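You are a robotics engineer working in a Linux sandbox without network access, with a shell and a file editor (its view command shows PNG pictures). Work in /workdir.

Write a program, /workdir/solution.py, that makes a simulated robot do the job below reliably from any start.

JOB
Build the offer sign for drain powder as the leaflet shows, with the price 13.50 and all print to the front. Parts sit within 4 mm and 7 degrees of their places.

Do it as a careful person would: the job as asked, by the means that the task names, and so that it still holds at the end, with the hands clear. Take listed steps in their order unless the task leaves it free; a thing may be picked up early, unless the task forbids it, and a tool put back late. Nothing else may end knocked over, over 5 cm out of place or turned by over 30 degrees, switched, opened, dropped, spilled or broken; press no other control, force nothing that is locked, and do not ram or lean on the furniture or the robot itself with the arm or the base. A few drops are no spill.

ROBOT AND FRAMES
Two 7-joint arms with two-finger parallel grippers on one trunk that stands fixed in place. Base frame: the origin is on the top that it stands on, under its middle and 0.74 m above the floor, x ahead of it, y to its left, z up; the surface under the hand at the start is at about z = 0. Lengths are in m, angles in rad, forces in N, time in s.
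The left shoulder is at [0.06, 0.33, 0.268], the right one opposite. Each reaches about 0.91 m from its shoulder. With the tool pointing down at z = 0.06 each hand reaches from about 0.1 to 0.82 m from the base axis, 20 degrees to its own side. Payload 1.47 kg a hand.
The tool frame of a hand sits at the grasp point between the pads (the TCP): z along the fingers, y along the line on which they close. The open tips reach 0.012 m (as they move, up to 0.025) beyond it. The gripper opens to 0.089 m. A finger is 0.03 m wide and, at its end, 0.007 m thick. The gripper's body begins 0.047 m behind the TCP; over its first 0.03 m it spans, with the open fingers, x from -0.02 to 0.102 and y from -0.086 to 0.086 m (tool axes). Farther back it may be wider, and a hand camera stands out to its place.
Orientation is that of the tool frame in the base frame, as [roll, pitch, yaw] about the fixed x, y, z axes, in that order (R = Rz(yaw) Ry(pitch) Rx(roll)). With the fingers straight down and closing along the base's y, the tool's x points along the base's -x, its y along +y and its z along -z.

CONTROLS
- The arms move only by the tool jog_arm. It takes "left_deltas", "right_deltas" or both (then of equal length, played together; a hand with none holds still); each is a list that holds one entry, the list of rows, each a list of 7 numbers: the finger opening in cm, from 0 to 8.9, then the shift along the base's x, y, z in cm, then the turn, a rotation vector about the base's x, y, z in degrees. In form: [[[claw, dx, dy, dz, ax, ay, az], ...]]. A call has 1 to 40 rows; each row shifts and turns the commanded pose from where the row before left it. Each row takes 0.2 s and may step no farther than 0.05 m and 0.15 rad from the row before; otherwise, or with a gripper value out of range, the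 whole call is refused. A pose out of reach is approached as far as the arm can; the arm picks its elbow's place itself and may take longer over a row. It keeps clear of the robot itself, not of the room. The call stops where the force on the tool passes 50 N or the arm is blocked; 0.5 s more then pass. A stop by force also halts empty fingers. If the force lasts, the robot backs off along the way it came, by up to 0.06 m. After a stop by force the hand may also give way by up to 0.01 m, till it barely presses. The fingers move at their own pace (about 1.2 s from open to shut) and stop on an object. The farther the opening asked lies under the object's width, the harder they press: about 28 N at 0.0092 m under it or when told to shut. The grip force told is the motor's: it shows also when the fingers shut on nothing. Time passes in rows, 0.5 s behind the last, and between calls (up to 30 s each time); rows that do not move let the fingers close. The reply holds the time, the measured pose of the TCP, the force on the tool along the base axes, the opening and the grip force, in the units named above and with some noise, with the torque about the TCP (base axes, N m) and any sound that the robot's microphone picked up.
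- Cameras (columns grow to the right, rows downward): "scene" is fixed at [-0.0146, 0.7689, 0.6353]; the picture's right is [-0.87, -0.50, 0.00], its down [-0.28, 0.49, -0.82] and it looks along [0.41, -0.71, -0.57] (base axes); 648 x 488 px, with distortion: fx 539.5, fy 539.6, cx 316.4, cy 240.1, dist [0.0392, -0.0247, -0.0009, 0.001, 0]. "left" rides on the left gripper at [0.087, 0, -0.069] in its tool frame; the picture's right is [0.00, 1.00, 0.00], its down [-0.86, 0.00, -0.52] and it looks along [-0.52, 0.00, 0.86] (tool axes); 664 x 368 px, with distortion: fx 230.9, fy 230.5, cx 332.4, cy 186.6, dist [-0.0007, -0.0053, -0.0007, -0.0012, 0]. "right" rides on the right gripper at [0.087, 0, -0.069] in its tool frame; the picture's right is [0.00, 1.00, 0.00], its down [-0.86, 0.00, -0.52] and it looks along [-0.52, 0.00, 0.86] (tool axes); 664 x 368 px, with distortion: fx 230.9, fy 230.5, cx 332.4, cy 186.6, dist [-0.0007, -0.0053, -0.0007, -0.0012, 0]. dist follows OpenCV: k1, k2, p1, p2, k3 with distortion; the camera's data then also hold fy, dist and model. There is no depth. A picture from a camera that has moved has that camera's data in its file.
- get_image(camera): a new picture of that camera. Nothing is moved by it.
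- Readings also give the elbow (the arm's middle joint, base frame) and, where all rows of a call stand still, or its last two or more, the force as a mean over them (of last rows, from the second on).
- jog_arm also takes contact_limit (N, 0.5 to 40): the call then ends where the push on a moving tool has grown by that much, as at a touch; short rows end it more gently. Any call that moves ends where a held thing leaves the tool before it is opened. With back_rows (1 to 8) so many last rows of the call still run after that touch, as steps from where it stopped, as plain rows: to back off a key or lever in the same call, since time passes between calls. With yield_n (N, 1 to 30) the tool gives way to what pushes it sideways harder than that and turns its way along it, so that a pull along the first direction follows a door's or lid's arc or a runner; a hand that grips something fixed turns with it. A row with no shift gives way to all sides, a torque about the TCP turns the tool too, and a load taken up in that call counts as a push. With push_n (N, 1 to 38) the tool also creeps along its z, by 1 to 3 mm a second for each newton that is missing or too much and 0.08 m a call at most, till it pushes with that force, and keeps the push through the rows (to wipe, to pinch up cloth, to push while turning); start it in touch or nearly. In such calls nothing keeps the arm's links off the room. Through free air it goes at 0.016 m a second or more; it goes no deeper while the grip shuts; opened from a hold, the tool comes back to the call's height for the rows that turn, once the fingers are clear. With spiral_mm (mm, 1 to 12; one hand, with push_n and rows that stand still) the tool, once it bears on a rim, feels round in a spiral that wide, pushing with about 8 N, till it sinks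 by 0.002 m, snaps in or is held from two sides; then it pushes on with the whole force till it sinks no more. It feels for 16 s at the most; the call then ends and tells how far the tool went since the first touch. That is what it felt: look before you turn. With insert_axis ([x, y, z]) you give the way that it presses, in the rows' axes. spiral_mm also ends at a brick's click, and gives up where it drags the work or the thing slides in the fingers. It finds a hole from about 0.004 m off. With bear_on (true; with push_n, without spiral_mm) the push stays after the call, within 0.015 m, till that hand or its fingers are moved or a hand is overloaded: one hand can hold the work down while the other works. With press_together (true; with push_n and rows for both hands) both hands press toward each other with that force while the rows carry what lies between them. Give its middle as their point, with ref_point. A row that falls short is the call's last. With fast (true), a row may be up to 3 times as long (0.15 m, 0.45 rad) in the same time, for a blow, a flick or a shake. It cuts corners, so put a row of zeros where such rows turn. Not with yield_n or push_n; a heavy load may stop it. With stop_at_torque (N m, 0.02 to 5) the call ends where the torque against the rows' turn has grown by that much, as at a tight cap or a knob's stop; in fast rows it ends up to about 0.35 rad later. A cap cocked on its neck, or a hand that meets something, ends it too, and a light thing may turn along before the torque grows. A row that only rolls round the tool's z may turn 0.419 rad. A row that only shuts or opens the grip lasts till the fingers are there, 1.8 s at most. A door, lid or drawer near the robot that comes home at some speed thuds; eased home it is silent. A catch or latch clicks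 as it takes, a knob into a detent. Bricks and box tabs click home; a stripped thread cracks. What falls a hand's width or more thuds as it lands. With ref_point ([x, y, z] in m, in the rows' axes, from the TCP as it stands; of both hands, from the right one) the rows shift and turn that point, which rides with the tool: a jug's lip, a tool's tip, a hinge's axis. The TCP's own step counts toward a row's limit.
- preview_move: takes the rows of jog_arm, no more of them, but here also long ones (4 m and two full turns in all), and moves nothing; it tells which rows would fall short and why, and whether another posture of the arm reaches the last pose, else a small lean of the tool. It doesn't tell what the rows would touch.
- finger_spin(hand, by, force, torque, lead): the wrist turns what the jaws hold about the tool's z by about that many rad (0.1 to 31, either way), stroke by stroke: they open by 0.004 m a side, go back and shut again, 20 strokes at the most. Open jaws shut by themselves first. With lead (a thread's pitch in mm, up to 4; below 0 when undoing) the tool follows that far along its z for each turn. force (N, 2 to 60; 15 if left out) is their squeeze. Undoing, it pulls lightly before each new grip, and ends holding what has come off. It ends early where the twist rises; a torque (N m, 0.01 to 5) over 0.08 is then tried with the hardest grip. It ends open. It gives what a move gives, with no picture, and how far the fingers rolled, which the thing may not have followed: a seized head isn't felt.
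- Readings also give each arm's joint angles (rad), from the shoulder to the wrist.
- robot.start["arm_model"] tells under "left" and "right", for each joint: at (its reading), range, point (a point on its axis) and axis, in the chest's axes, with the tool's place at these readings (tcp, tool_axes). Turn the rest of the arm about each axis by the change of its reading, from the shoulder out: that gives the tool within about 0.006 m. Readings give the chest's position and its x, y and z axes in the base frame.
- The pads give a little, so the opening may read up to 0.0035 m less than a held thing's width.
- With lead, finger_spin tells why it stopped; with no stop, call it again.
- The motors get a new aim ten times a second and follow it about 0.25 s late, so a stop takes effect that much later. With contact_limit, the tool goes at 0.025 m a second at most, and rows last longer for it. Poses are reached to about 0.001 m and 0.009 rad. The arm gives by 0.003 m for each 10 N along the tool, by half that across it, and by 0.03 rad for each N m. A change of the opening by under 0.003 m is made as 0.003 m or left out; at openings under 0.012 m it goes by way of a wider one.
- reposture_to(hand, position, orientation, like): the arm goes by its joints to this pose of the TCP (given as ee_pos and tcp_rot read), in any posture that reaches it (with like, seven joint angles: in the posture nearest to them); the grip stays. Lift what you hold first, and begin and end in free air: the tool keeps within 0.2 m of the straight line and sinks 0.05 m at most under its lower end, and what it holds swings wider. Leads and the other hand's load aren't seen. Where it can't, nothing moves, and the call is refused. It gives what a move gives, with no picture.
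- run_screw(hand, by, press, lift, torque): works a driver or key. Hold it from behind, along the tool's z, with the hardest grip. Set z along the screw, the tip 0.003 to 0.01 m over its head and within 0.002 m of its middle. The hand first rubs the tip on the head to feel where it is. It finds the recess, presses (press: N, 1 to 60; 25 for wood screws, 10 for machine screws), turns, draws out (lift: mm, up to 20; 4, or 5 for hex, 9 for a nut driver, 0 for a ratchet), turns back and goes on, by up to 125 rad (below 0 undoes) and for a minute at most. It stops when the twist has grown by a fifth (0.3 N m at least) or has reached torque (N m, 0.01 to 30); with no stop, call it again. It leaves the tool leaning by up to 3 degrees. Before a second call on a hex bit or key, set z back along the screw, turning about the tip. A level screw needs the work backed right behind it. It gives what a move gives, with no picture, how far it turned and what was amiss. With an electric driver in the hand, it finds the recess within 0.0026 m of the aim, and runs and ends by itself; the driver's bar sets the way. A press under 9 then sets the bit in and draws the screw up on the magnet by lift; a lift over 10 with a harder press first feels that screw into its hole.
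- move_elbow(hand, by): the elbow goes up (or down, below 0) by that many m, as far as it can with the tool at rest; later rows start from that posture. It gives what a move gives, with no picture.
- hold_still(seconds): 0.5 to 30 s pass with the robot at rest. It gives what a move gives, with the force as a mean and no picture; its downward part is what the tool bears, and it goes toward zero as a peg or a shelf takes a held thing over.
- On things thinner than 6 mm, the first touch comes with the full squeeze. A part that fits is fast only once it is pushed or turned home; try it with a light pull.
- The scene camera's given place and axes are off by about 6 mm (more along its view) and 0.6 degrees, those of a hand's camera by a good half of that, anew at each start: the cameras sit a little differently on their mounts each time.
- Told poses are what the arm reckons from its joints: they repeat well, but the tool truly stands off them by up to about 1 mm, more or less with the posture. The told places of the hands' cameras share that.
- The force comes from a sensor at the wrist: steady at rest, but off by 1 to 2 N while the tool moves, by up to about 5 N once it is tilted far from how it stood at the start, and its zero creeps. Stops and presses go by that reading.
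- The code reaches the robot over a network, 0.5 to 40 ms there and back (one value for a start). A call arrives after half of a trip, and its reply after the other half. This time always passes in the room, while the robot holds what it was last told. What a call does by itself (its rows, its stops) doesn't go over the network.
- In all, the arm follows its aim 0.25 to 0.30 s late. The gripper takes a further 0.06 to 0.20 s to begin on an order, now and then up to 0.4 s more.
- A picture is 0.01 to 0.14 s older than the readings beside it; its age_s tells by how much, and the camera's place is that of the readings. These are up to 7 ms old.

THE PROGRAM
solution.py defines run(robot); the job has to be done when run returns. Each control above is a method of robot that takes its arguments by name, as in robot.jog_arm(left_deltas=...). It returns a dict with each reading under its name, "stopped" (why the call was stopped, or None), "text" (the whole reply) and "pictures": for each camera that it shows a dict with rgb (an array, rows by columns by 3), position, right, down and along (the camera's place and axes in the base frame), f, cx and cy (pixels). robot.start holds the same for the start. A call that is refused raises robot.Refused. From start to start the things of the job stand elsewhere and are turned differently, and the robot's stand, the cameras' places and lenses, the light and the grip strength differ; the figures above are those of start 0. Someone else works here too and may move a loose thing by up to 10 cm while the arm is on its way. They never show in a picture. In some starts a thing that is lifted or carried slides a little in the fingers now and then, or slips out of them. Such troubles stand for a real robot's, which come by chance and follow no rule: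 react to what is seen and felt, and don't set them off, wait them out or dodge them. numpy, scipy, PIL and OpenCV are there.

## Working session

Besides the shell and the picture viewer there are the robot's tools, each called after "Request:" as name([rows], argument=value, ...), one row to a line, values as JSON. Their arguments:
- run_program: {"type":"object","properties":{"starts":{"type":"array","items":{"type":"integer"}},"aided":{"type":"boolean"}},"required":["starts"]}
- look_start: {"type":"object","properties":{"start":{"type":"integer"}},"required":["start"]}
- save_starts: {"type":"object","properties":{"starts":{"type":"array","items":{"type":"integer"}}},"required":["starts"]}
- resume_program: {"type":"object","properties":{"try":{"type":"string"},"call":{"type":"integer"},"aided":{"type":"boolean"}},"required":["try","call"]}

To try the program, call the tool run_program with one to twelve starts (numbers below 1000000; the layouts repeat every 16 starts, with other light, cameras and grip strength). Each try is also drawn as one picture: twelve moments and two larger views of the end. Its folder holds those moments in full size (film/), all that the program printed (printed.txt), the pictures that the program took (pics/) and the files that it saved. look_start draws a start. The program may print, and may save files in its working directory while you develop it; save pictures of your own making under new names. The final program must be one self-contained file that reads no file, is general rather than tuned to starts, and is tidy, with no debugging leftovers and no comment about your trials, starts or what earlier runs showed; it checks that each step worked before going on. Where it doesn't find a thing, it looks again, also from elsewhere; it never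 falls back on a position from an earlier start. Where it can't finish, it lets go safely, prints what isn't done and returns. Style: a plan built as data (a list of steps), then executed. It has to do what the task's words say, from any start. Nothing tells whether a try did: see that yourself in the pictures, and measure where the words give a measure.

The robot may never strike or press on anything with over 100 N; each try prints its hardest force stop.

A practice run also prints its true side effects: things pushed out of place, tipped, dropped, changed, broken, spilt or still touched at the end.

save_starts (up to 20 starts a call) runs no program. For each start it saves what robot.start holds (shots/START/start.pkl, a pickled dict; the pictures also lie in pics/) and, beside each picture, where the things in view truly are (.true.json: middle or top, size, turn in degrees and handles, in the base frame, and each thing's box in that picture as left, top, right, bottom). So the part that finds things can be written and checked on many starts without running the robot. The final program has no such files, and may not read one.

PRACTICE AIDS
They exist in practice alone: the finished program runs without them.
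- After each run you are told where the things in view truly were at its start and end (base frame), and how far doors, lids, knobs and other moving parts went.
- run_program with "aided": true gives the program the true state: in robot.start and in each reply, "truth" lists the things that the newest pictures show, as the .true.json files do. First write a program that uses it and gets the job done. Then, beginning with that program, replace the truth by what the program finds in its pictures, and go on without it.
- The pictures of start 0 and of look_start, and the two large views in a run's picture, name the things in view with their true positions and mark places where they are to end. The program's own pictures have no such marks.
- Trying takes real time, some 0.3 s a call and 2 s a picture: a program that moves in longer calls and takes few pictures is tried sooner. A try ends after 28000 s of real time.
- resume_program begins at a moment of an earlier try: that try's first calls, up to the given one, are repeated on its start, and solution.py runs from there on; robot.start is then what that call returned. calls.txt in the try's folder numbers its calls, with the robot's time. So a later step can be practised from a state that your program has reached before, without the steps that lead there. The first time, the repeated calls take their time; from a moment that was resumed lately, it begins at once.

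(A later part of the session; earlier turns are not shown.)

```bash
cd /workdir && cat dev/p1_model.py dev/p3b_fallen.py dev/p3c_scene.py
```

```text
"""Builds the offer sign for drain powder, priced 13.50, in the order of the leaflet.

Things are found with the hand cameras by fitting box models to colours and edges. A thing's
frame has its origin under its middle, x to the right as its print is read, y to its back and
z up. Poses are 4 x 4 matrices, lengths are in m and angles in rad unless a name says degrees.
"""
import itertools
from contextlib import suppress
from typing import NamedTuple

import cv2
import numpy as np
from scipy.optimize import linear_sum_assignment
from scipy.spatial.transform import Rotation


class Trouble(Exception):
    """A step did not work out."""


class NoWay(Trouble):
    """An arm does not reach a pose."""


class Lost(Trouble):
    """A fallen part cannot be recovered."""


# ---------------------------------------------------------------- geometry

def frame(position=(0, 0, 0), turn=(0, 0, 0)):
    pose = np.eye(4)
    pose[:3, :3] = cv2.Rodrigues(np.array(turn, float))[0]
    pose[:3, 3] = position
    return pose


def apply(pose, points):
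    return np.asarray(points) @ pose[:3, :3].T + pose[:3, 3]


def inverse(pose):
    return np.linalg.inv(pose)


def raised(pose, height):
    return frame((0, 0, height)) @ pose


def at_height(pose, height):
    return raised(pose, height - pose[2, 3])


def heading(pose):
    return np.arctan2(pose[1, 0], pose[0, 0])


def levelled(pose):
    """The pose set upright on the table."""
    return frame((*pose[:2, 3], 0), (0, 0, heading(pose)))


def turn_between(start, goal):
    """The rotation vector, in base axes, that takes one pose's axes to the other's."""
    return Rotation.from_matrix(goal[:3, :3] @ start[:3, :3].T).as_rotvec()


def twist(pose):
    """A pose as six numbers: its shift and its rotation vector."""
    return np.r_[pose[:3, 3], turn_between(np.eye(4), pose)]


DOWN = np.diag([-1.0, 1.0, -1.0, 1.0])
HALF_TURN = frame(turn=(0, 0, np.pi))


def hand_down(x, y, z, yaw):
    """Fingers down, with the hand's camera looking along the heading yaw."""
    return frame((x, y, z), (0, 0, yaw)) @ DOWN


class Box(NamedTuple):
    x: float
    y: float
    width: float
    depth: float
    bottom: float
    top: float
    colour: str = "dark"

    def block(self, pose):
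        """The box in the room, as the pose of its middle and its half sizes."""
        middle = frame((self.x, self.y, (self.bottom + self.top) / 2))
        return pose @ middle, np.array([self.width, self.depth, self.top - self.bottom]) / 2


def beam(start, end, half_width):
    """A square block from one point to another."""
    start, end = np.asarray(start, float), np.asarray(end, float)
    along = end - start
    turn = Rotation.align_vectors([along], [[0, 0, 1]])[0].as_rotvec()
    half = np.array([half_width, half_width, np.linalg.norm(along) / 2])
    return frame((start + end) / 2, turn), half


def edge_points(blocks, spacing=0.008):
    """Points along all edges of blocks."""
    points = []
    for pose, half in blocks:
        for axis in range(3):
            along = np.linspace(-1, 1, int(2 * half[axis] / spacing) + 2)
            sides = np.repeat([(-1.0, -1.0), (-1, 1), (1, -1), (1, 1)], len(along), axis=0)
            points.append(apply(pose, np.insert(sides, axis, np.tile(along, 4), axis=1) * half))
    return np.vstack(points)


def in_blocks(points, blocks):
    """Points in the axes of every block, and the blocks' half sizes, by axis, block and point."""
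    poses, halves = (np.array(each, np.float32) for each in zip(*blocks))
    turns = poses[:, :3, :3].transpose(2, 0, 1)
    local = turns @ np.float32(points).T - (turns * poses[:, :3, 3]).sum(axis=2, keepdims=True)
    return local, halves.T[..., None]


def distances(points, blocks):
    """How far each point is from the nearest block; below 0 inside one."""
    local, halves = in_blocks(points, blocks)
    outside = np.abs(local) - halves
    return (np.linalg.norm(np.maximum(outside, 0), axis=0) + np.minimum(outside.max(axis=0), 0)).min(axis=0)


def gap_between(blocks, others, spacing=0.008):
    return min(distances(edge_points(blocks, spacing), others).min(),
               distances(edge_points(others, spacing), blocks).min())


def hidden(eye, points, blocks):
    """Which points have a block between them and the eye."""
    local, halves = in_blocks(np.vstack([eye, points]), blocks)
    start, ray = local[..., :1], local[..., 1:] - local[..., :1]
    ray[ray == 0] = 1e-9
    low, high = (1e-4 - halves - start) / ray, (halves - 1e-4 - start) / ray
    enter, leave = np.minimum(low, high).max(axis=0), np.maximum(low, high).min(axis=0)
    return ((enter < leave) & (leave > 0) & (enter < 1)).any(axis=0)


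# ---------------------------------------------------------------- the kit

class Body:
    """A rigid thing of boxes, with slots in their tops. It may ride on a parent."""

    def __init__(self, name, boxes, slots=(), parent=None, place=None):
        self.name, self.boxes, self.slots = name, boxes, slots
        self.parent, self.place = parent, place
        self.edges = self._edges()

    def _edges(self):
        """Rows of: start, end and the normals of the two faces that meet there."""
        rows = []
        axes = np.eye(3)
        for box in [*self.boxes, *self.slots]:
            pose, half = box.block(np.eye(4))
            for along, (a, b) in enumerate([(1, 2), (0, 2), (0, 1)]):
                for side_a, side_b in itertools.product((-1, 1), repeat=2):
                    normals = [side_a * axes[a], side_b * axes[b]]
                    middle = pose[:3, 3] + (normals[0] + normals[1]) * half
                    if box in self.slots:
                        if along == 2 or side_b < 0:
                            continue
                        normals = [axes[2], axes[2]]
                    reach = axes[along] * half
                    rows.append([middle - reach, middle + reach, *normals])
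        return np.array(rows)

    @property
    def located(self):
        return self.place is not None and (not isinstance(self.parent, Body) or self.parent.located)

    @property
    def pose(self):
        return self.place if self.parent is None else self.parent.pose @ self.place

    @property
    def root(self):
        return self.parent.root if isinstance(self.parent, Body) else self

    @property
    def size(self):
        return np.array([self.boxes[0].width, self.boxes[0].depth, self.boxes[0].top])

    @property
    def thick(self):
        return self.size[1] > 0.02

    @property
    def middle(self):
        return self.size * (0, 0, 0.5)

    def about_middle(self, turn):
        """A turn round the middle, in the body's own frame."""
        return frame(self.middle, turn) @ frame(-self.middle)

    def put(self, pose, parent=None):
        self.parent = parent
        self.place = pose if parent is None else inverse(parent.pose) @ pose

    def rides_on(self, other):
        return self is other or (isinstance(self.parent, Body) and self.parent.rides_on(other))

    def blocks(self, pose=None):
        pose = self.pose if pose is None else pose
        return [box.block(pose) for box in self.boxes]


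def slab(width, depth, height, colour="dark"):
    return [Box(0, 0, width, depth, 0, height, colour)]


TILE_SLOTS = (-0.0627, -0.024, 0.024, 0.0627)
TILE_ROW, CARD_ROW = -0.0093, 0.0098
RACK = [(x * 0.054, -0.035) for x in (-1.5, -0.5, 0.5, 1.5)] + [(x * 0.054, 0.035) for x in (-1, 0, 1)]
SHEET, SHEET_LEAN = Box(0, 0, 0.42, 0.004, 0, 0.297), frame(turn=(np.radians(-28), 0, 0))
LEAFLET_TOP = 0.265
TABLE = Box(0.32, 0, 0.76, 1.24, -0.1, 0).block(np.eye(4))


def make_kit():
    """All bodies by name, with the parts in their holders and nothing located yet."""
    base = Body("base",
                [Box(0, 0, 0.1587, 0.1088, 0.005, 0.0125), Box(0, 0.012, 0.032, 0.024, 0.0145, 0.042, "red"),
                 Box(0, -0.04, 0.11, 0.012, 0.0145, 0.0245, "red")],
                [Box(0, 0.012, 0.0206, 0.0127, 0.014, 0.042), Box(0, -0.04, 0.1005, 0.0036, 0.014, 0.0245)])
    head = Body("head", slab(0.172, 0.034, 0.04, "red"),
                [Box(0, CARD_ROW, 0.1604, 0.0036, 0.024, 0.04)]
                + [Box(x, TILE_ROW, 0.0345, 0.0055, 0.026, 0.04) for x in TILE_SLOTS])
    cards = Body("card holder", slab(0.245, 0.1, 0.022))
    figures = Body("figure holder", slab(0.215, 0.1, 0.018))
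    stand = Body("post holder", slab(0.06, 0.06, 0.03))
    parts = [Body("post", slab(0.02, 0.012, 0.12, "metal"), (), stand, frame((0, 0, 0.006))),
             Body("offer card", slab(0.16, 0.003, 0.125, "yellow"), (), cards, frame((0.03, 0.035, 0.004)))]
    parts += [Body(f"product card {k}", slab(0.1, 0.003, 0.052, "printed"), (), cards, frame((x, -0.035, 0.01)))
              for k, x in enumerate((-0.06, 0.06))]
    parts += [Body(f"tile {k}", slab(0.034, 0.005, 0.066, "white"), (), figures, frame((x, y, 0.005)))
              for k, (x, y) in enumerate(RACK)]
    return {body.name: body for body in [base, head, cards, figures, stand, *parts]}




# ---------------------------------------------------------------- fallen parts

WAYS = np.radians(np.arange(0, 180, 22.5))
RESTS = Rotation.from_rotvec([(0, 0, 0), (np.pi / 2, 0, 0), (0, np.pi / 2, 0)])


def strange_steps(shot, colour, bodies, fixtures):
    """Maps, one for each of the WAYS, of the sharp steps beside a colour that no known thing accounts for;
    and a map of where known things leave room for any."""
    rows, columns = shot.image.shape[:2]
    down, right = np.mgrid[0:rows:2, 0:columns:2].reshape(2, -1)
    rays = np.c_[right - shot.lens["cx"], down - shot.lens["cy"], np.full(len(down), shot.lens["f"])]
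    eye, rays = shot.camera[:3, 3], rays @ shot.camera[:3, :3].T
    ground = eye + rays * eye[2] / np.maximum(-rays[:, 2:], 1)
    blocks = [box.block(body.pose) for body in bodies for box in body.boxes if box.colour != "dark"]
    free = (distances(ground, [TABLE]) < 0.001) & (down < rows - 24)
    free[free] = ~hidden(eye, ground[free], [*blocks, *fixtures, *shot.robot])
    free = cv2.resize(np.uint8(free).reshape((rows + 1) // 2, -1), (columns, rows), interpolation=cv2.INTER_NEAREST)
    for body in bodies:
        pixels = np.int32(shot.project(apply(body.pose, trace(shot, body, bodies, 1.5).points))[0].round())
        free[pixels[:, 1], pixels[:, 0]] = 0
    free = cv2.erode(free, np.ones((5, 5)), borderValue=0)
    slope_down, slope_right = np.gradient(shot.image - cv2.GaussianBlur(shot.image, (0, 0), 2.5), axis=(0, 1))
    doubled = ((slope_right + 1j * slope_down) ** 2).mean(axis=2)
    slope = np.abs(doubled) ** 0.5
    steps = (ramp(slope, 0.008, 0.025) * (slope > 0.6 * cv2.dilate(slope, np.ones((7, 7)))) * free
             * cv2.dilate(np.float32(likeness(shot.image, colour)), np.ones((5, 5))))
    return np.float32([steps * np.maximum(np.cos(np.angle(doubled) - 2 * way), 0) ** 3 for way in WAYS]), free


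def outline_sums(shot, maps, part, turns, middles):
    """For many poses of a part, the sum along its outline of maps, one for each of the WAYS."""
    start, end, *faces = part.edges[:12].transpose(1, 0, 2)
    start, end = start - part.middle, end - part.middle
    view = np.einsum("nij,ni->nj", turns, shot.camera[:3, 3] - middles)[:, None] - (start + end) / 2
    poses, edges = np.nonzero(((view * faces[0]).sum(axis=2) > 0) != ((view * faces[1]).sum(axis=2) > 0))
    first, last = (shot.project(np.einsum("nij,nj->ni", turns[poses], corners[edges]) + middles[poses])[0]
                   for corners in (start, end))
    along = last - first
    ways = np.int32(np.round(np.arctan2(-along[:, 0], along[:, 1]) / WAYS[1])) % len(WAYS)
    pixels = np.int32(first[:, None] + np.linspace(0.06, 0.94, 8)[:, None] * along[:, None] + 0.5)
    pixels = np.clip(pixels, 0, np.array(maps.shape[:0:-1]) - 1)
    means = maps[ways[:, None], pixels[..., 1], pixels[..., 0]].mean(axis=1)
    return np.bincount(poses, means * np.linalg.norm(along, axis=1), len(turns))


def resting_guesses(shots, steps, part, chance, count=60000):
    """Random turns and middles of a part at rest, mostly where two pictures or more show steps."""
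    spots, crowding = np.insert(FIELD.reshape(-1, 2), 2, 0.015, axis=1), []
    for shot, maps in zip(shots, steps):
        pixels, seen = shot.sight(spots)
        marks = np.float32(lookup(maps.max(axis=0), pixels) * seen).reshape(FIELD.shape[:2])
        crowding.append(cv2.GaussianBlur(marks, (0, 0), part.size.max() / 4 / CELL).ravel())
    odds = np.float64(np.sort(crowding, axis=0)[-2]) ** 2 + 1e-12
    leans = Rotation.from_rotvec(chance.normal(0, 0.3, (count, 3)) * chance.random((count, 1)) ** 2)
    yaws = Rotation.from_rotvec(chance.uniform(0, np.pi, (count, 1)) * (0, 0, 1))
    turns = (leans * yaws * RESTS[chance.choice(3, count, p=(0.2, 0.6, 0.2))]).as_matrix()
    middles = chance.choice(spots, count, p=odds / odds.sum())
    middles[:, 2] = np.abs(turns[:, 2]) @ part.size / 2 + chance.choice((0, 0, 0.016, 0.028), count)
    return turns, middles


def fallen_poses(shots, part, bodies, fixtures):
    """Poses, however turned, in which a part's outline follows the most of the steps that nothing accounts for."""
    chance = np.random.default_rng(0)
    steps, rooms = zip(*[strange_steps(shot, part.boxes[0].colour, bodies, fixtures) for shot in shots])
    turns, middles = resting_guesses(shots, steps, part, chance)
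    for blur, kept in [(4, 600), (3, 400), (2, 300), (1.5, 200), (1, 100), (0.7, 12)]:
        brush, scores = np.ones((2 * int(blur / 1.4) + 1,) * 2), 0
        for shot, maps, room in zip(shots, steps, rooms):
            wide = np.array([cv2.GaussianBlur(cv2.dilate(each, brush), (0, 0), 0.7 * blur) for each in maps])
            scores = scores + outline_sums(shot, wide - 0.12 * room, part, turns, middles)
        order = np.argsort(-scores)
        kinds = np.c_[middles / 0.012, 2.5 * np.abs(turns).reshape(-1, 9)][order].round()
        order = np.repeat(order[np.sort(np.unique(kinds, axis=0, return_index=True)[1])[:kept]], 12000 // kept)
        leaders = np.diff(order, prepend=-1) != 0
        stir = chance.normal(0, 0.0012 * blur, (len(order), 6)) * ~leaders[:, None]
        turns = Rotation.from_rotvec(2.5 * stir[:, 3:] / part.size.max()).as_matrix() @ turns[order]
        middles = middles[order] + stir[:, :3]
        middles[:, 2] = np.maximum(middles[:, 2], np.abs(turns[:, 2]) @ part.size / 2)
    return [frame(middle, turn) @ frame(-part.middle)
            for middle, turn in zip(middles[leaders], Rotation.from_matrix(turns[leaders]).as_rotvec())]


def print_contrast(shot, part, bodies):
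    """How much more print a picture shows high up on a part's front than low down; 0 if it doesn't show that."""
    width, depth, height = part.size
    up, across = np.mgrid[0.1:0.9:31j, -1:1:5j]
    spots = np.stack([np.hstack([0.005 * across, 0.42 * width * across]), np.full((31, 10), -depth / 2 - 1e-4),
                      np.hstack([up, up]) * height], axis=2)
    pose = shot.pose_of(part)
    pixels, seen = shot.sight(apply(pose, spots.reshape(-1, 3)), bodies)
    view = apply(inverse(pose), shot.camera[:3, 3]) - part.middle
    seen = seen.reshape(31, 10)
    if -view[1] < 0.45 * np.linalg.norm(view) or min(seen[:7, :5].mean(), seen[-7:, :5].mean()) < 0.8:
        return 0
    light = np.log(lookup(shot.image[..., 1], pixels) + 0.05).reshape(31, 10)
    ink = np.abs(light - np.median(light[:, 5:][seen[:, 5:]])) * seen
    return ink[-7:, :5].mean() - ink[:7, :5].mean()


# ---------------------------------------------------------------- the table

WIDE, NARROW = (12, 8, 5, 3, 2), (3, 2, 1.5, 1.5)
FOUND = 0.45


def on_table(body, millimetres=10, degrees=6):
    return Unknown(body, "place", (millimetres, millimetres, 0), (0, 0, degrees))


def near_table(body):
    """Leaves room for the error of the arm that carries the camera."""
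    return Unknown(body, "place", (3 if body.thick else 0.3, 3, 0.7), (0.12, 0.12, 2), levelled(body.place))


def drifts(shots):
    """How far each camera may be from its told place: less once its mount is measured."""
    unknowns = []
    for shot in shots:
        shot.drift = np.eye(4)
        unknowns.append(Unknown(shot, "drift", *((0.4, 0.04) if shot.arm.calibrated else (4, 0.4))))
    return unknowns


class Scene:
    """What is known of the things on the table."""

    def __init__(self):
        self.kit = make_kit()
        self.wobbly = []
        self.leaflet = None

    @property
    def bodies(self):
        return [body for body in self.kit.values() if body.located]

    def blocks(self, but=None):
        """The blocks of all that stands on the table."""
        return [block for body in self.bodies if body is not but and body.root.parent is None
                for block in body.blocks()]

    def load_of(self, body):
        """The body and all that rides on it."""
        return [each for each in self.kit.values() if each.rides_on(body)]

    def rating(self, shots, body):
        """From 0 to 1, how well the pictures bear out a body with its load."""
        bodies = self.bodies
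        outline, in_view = outline_match(shots, body, bodies)
        parts = [colour_match(shots, part, bodies) * (0.5 + 0.5 * outline_match(shots, part, bodies)[0])
                 for part in self.load_of(body) if part is not body]
        return (outline * ramp(in_view, 20, 60) * colour_match(shots, body, bodies)
                * (0.4 + 0.6 * np.mean(parts or [1])))

    def search(self, shots, body):
        """Seeks a body that stands on the table. Returns whether it was found."""
        foot = body.boxes[0]
        turns = 4 if foot.width == foot.depth else 2
        best, best_pose = FOUND, body.place
        body.put(None)
        for pose in candidates(shots, body, self.bodies, 6):
            for turn in range(turns):
                body.put(pose @ frame(turn=(0, 0, 2 * np.pi * turn / turns)))
                fit(shots, [body], [on_table(body), *drifts(shots)], self.bodies, WIDE + NARROW[2:])
                rating = self.rating(shots, body)
                if body.name == "head":
                    rating *= 1 if bridge_contrast(shots, body, self.bodies) >= 0 else 0.5
                if rating > best:
                    best, best_pose = rating, body.pose
            if best > 0.65:
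                break
        body.put(best_pose)
        drifts(shots)
        return best > FOUND

    def search_fallen(self, shots, part):
        """Seeks a part that may lie anywhere and any way round; it is located afterwards if it was found."""
        if len(shots) < 2:
            return
        bodies, fixtures = self.bodies, [beam(foot, foot + (0, 0, 0.03), 0.09)
                                         for foot in (arm.points[0] * (1, 1, 0) for arm in shots[0].tools)]
        if self.leaflet is not None:
            fixtures.append((self.leaflet[0], self.leaflet[1] + (0.02, 0.015, 0.01)))
        standing, others = [body for body in bodies if body.parent is None], self.blocks()
        fit(shots, standing, [*(on_table(body, 2, 1) for body in standing), *drifts(shots)], bodies, NARROW)
        best, best_pose = 30, None
        for _ in range(3):
            poses = fallen_poses(shots, part, bodies, fixtures)
            for pose in poses:
                part.put(pose)
                fit(shots, [part], [Unknown(part, "place", 4, 6)], [part, *bodies], (3, 2, *NARROW[1:]))
                match, in_view = outline_match(shots, part, [part, *bodies])
                if (match - 0.65) * in_view > best and distances([apply(part.pose, part.middle)], others)[0] > 0.001:
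                    best, best_pose = (match - 0.65) * in_view, part.pose
            if best_pose is not None:
                break
            fixtures = [*fixtures, *((pose, half + 0.005) for pose, half in part.blocks(poses[0]))]
        part.put(best_pose)

    def read_print(self, shots, part):
        """Turns a part's pose so that its front and its top agree with its print. Returns whether that was clear."""
        place, turns, contrasts = part.place, [part.about_middle(turn) for turn in np.pi * np.eye(4, 3, -1)], []
        for turn in turns:
            part.place = place @ turn
            contrasts.append(max(print_contrast(shot, part, self.bodies) for shot in shots))
        clear = max(contrasts) > 0.15 and part.name != "post"
        part.place = place @ turns[np.argmax(contrasts if clear else [(place @ turn)[2, 2] for turn in turns])]
        return clear or part.name == "post"

    def follow_loose(self, shots, part):
        """Fits a part that has shifted a little, lying squarely on something or leaning.
        Returns whether the pictures bear it out."""
        middle, up = apply(part.pose, part.middle), part.pose[2, :3]
        plumb = np.linspace(middle, middle * (1, 1, 0), 200)
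        floor = plumb[distances(plumb, [*self.blocks(part), TABLE]) < 1e-5][0, 2]
        guesses = [(part.pose, 3, 4, 0.08)]
        for axis in np.eye(3)[np.abs(up) > 0.3]:
            square = part.about_middle(Rotation.align_vectors([up], [axis * np.sign(up)])[0].as_rotvec())
            pose = raised(part.pose @ square, floor + axis @ part.size / 2 - middle[2])
            guesses.append((pose, 3 - 2.7 * axis, 4 * axis, 0))
        best, best_pose = 0.55, None
        for (pose, millimetres, degrees, doubt), reaches in itertools.product(guesses, (NARROW, WIDE[1:] + NARROW[2:])):
            part.put(pose)
            fit(shots, [part], [Unknown(part, "place", millimetres, degrees)], self.bodies, reaches)
            match, in_view = outline_match(shots, part, self.bodies)
            if in_view > 100 and match - doubt > best:
                best, best_pose = match - doubt, part.pose
        part.put(best_pose)
        return part.located

    def calibrate(self, shots, reaches=WIDE + NARROW):
        """Measures how the cameras sit on their hands, from several views of the located things."""
        standing = [body for body in self.bodies if body.parent is None]
        arms = list(dict.fromkeys(shot.arm for shot in shots))
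        for arm in arms:
            arm.calibrated = True
        mounts = [Unknown(arm, "mount", (3, 3, 6), 0.4, np.eye(4)) for arm in arms]
        fit(shots, standing, [*mounts, *drifts(shots), *map(on_table, standing)], self.bodies, reaches)

    def follow(self, shot, root):
        """Fits a thing that stands on the table to a new picture. Returns whether it is about where it was."""
        bodies, load = self.bodies, self.load_of(root)
        loose = [body for body in self.wobbly if body in load]
        before = [(body, body.place) for body in (root, *loose)]
        fit([shot], [root, *loose], [near_table(root)], bodies, (5, 3, 2))
        unknowns = [near_table(root)] + [Unknown(body, "place", 0.4, (0.6, 0.6, 1.5)) for body in loose]
        fit([shot], [root, *loose], unknowns, bodies, NARROW)
        if least_match(shot, [root, *loose], bodies) < 0.45:
            for body, place in before:
                body.place = place
        return least_match(shot, [root, *loose], bodies) >= 0.45

    def follow_held(self, shot, part, slide, tilt):
        """Fits a thick part to a picture of the hand that holds it. Returns whether it has moved less than so far."""
        arm, pads, before = part.parent, Body("pads", []), part.pose
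        middle = frame(apply(arm.pose, (0, 0, PAD_MIDDLE)) - before[:3, 3]) @ before
        best, found = 0.7, None
        for sunk, turned in itertools.product((0, 0.008, 0.016), (0, 0.15, -0.15)):
            if best < 0.9:
                pads.put(middle @ frame((0, 0, -sunk), (0, turned, 0)), arm)
                part.parent, part.place = pads, inverse(middle) @ before
                fit([shot], [part], [Unknown(pads, "place", (0.3, 0.3, 4), (0.2, 3, 0.2))], [], (16, *WIDE))
                match = outline_match([shot], part, [])[0]
                if match > best:
                    best, found = match, part.pose
        part.put(before if found is None else found, arm)
        change = twist(inverse(before) @ part.pose)
        return found is not None and abs(change[2]) < slide and abs(change[4]) < tilt

    def has_slid(self, before, after, part):
        """Whether a part sits much lower in the fingers in one picture than in an earlier one."""
        if part.thick:
            return not self.follow_held(after, part, 0.007, 0.1)
        slides = np.arange(-0.002, 0.05, 0.001)
        misfits = slide_misfits(before, after, part, slides)
        return misfits[slides < 0.009].min() > 0.9 * misfits[slides > 0.015].min()

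    def shows(self, shot, part):
        """Whether a picture shows a part, upright or leaning, in the slot where it is thought to be."""
        bodies, place, scores = self.bodies, part.place, []
        for lean in (0, -0.045, 0.045):
            part.place = place @ frame(turn=(lean, 0, 0))
            fit([shot], [part], [Unknown(part, "place", (0.4, 0.4, 0.6), (1, 0.4, 0.5))], bodies, NARROW[1:3])
            outline, in_view = outline_match([shot], part, bodies)
            colour = 0.5 if part.boxes[0].colour in ("white", "metal") else colour_match([shot], part, bodies)
            scores.append((outline + colour) * (in_view > 30))
        part.place = place
        return max(scores) > 1.05

    def shows_front(self, shot, part):
        """The same for a view from the front, in which a tile also has to read right."""
        if part.name.startswith("figure"):
            scores = figure_scores(shot, part, self.bodies)
            if scores is None or scores[FIGURES.index(part.name[-1])] < max(scores.max(), LEGIBLE):
                return False
        return self.shows(shot, part)

    def rename(self, body, name):
        self.kit[name] = self.kit.pop(body.name)
        body.name = name

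    def read_figures(self, shot):
        """Names the tiles after their print. Returns whether that was clear."""
        tiles = self.load_of(self.kit["figure holder"])[1:]
        scores = [figure_scores(shot, tile, self.bodies) for tile in tiles]
        if any(each is None for each in scores):
            return False
        rows, columns = linear_sum_assignment(scores, maximize=True)
        if np.array(scores)[rows, columns].min() < LEGIBLE:
            return False
        for row, column in zip(rows, columns):
            self.rename(tiles[row], f"figure {FIGURES[column]}")
        return True

    def read_cards(self, shot):
        """Names the brown card for drain powder and the blue one for floor cleaner. Returns whether that was clear."""
        cards = [body for body in self.bodies if body.boxes[0].colour == "printed"]
        warmth = []
        for card in cards:
            colours, areas, _ = surface_colours(shot, card, self.bodies)
            warmth.append(areas @ np.log((colours[:, 0] + 0.02) / (colours[:, 2] + 0.02)) / (areas.sum() + 20))
        if np.ptp(warmth) < 0.25:
            return False
        for k, name in zip(np.argsort(warmth), ("floor cleaner card", "drain powder card")):
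            self.rename(cards[k], name)
        return True
```

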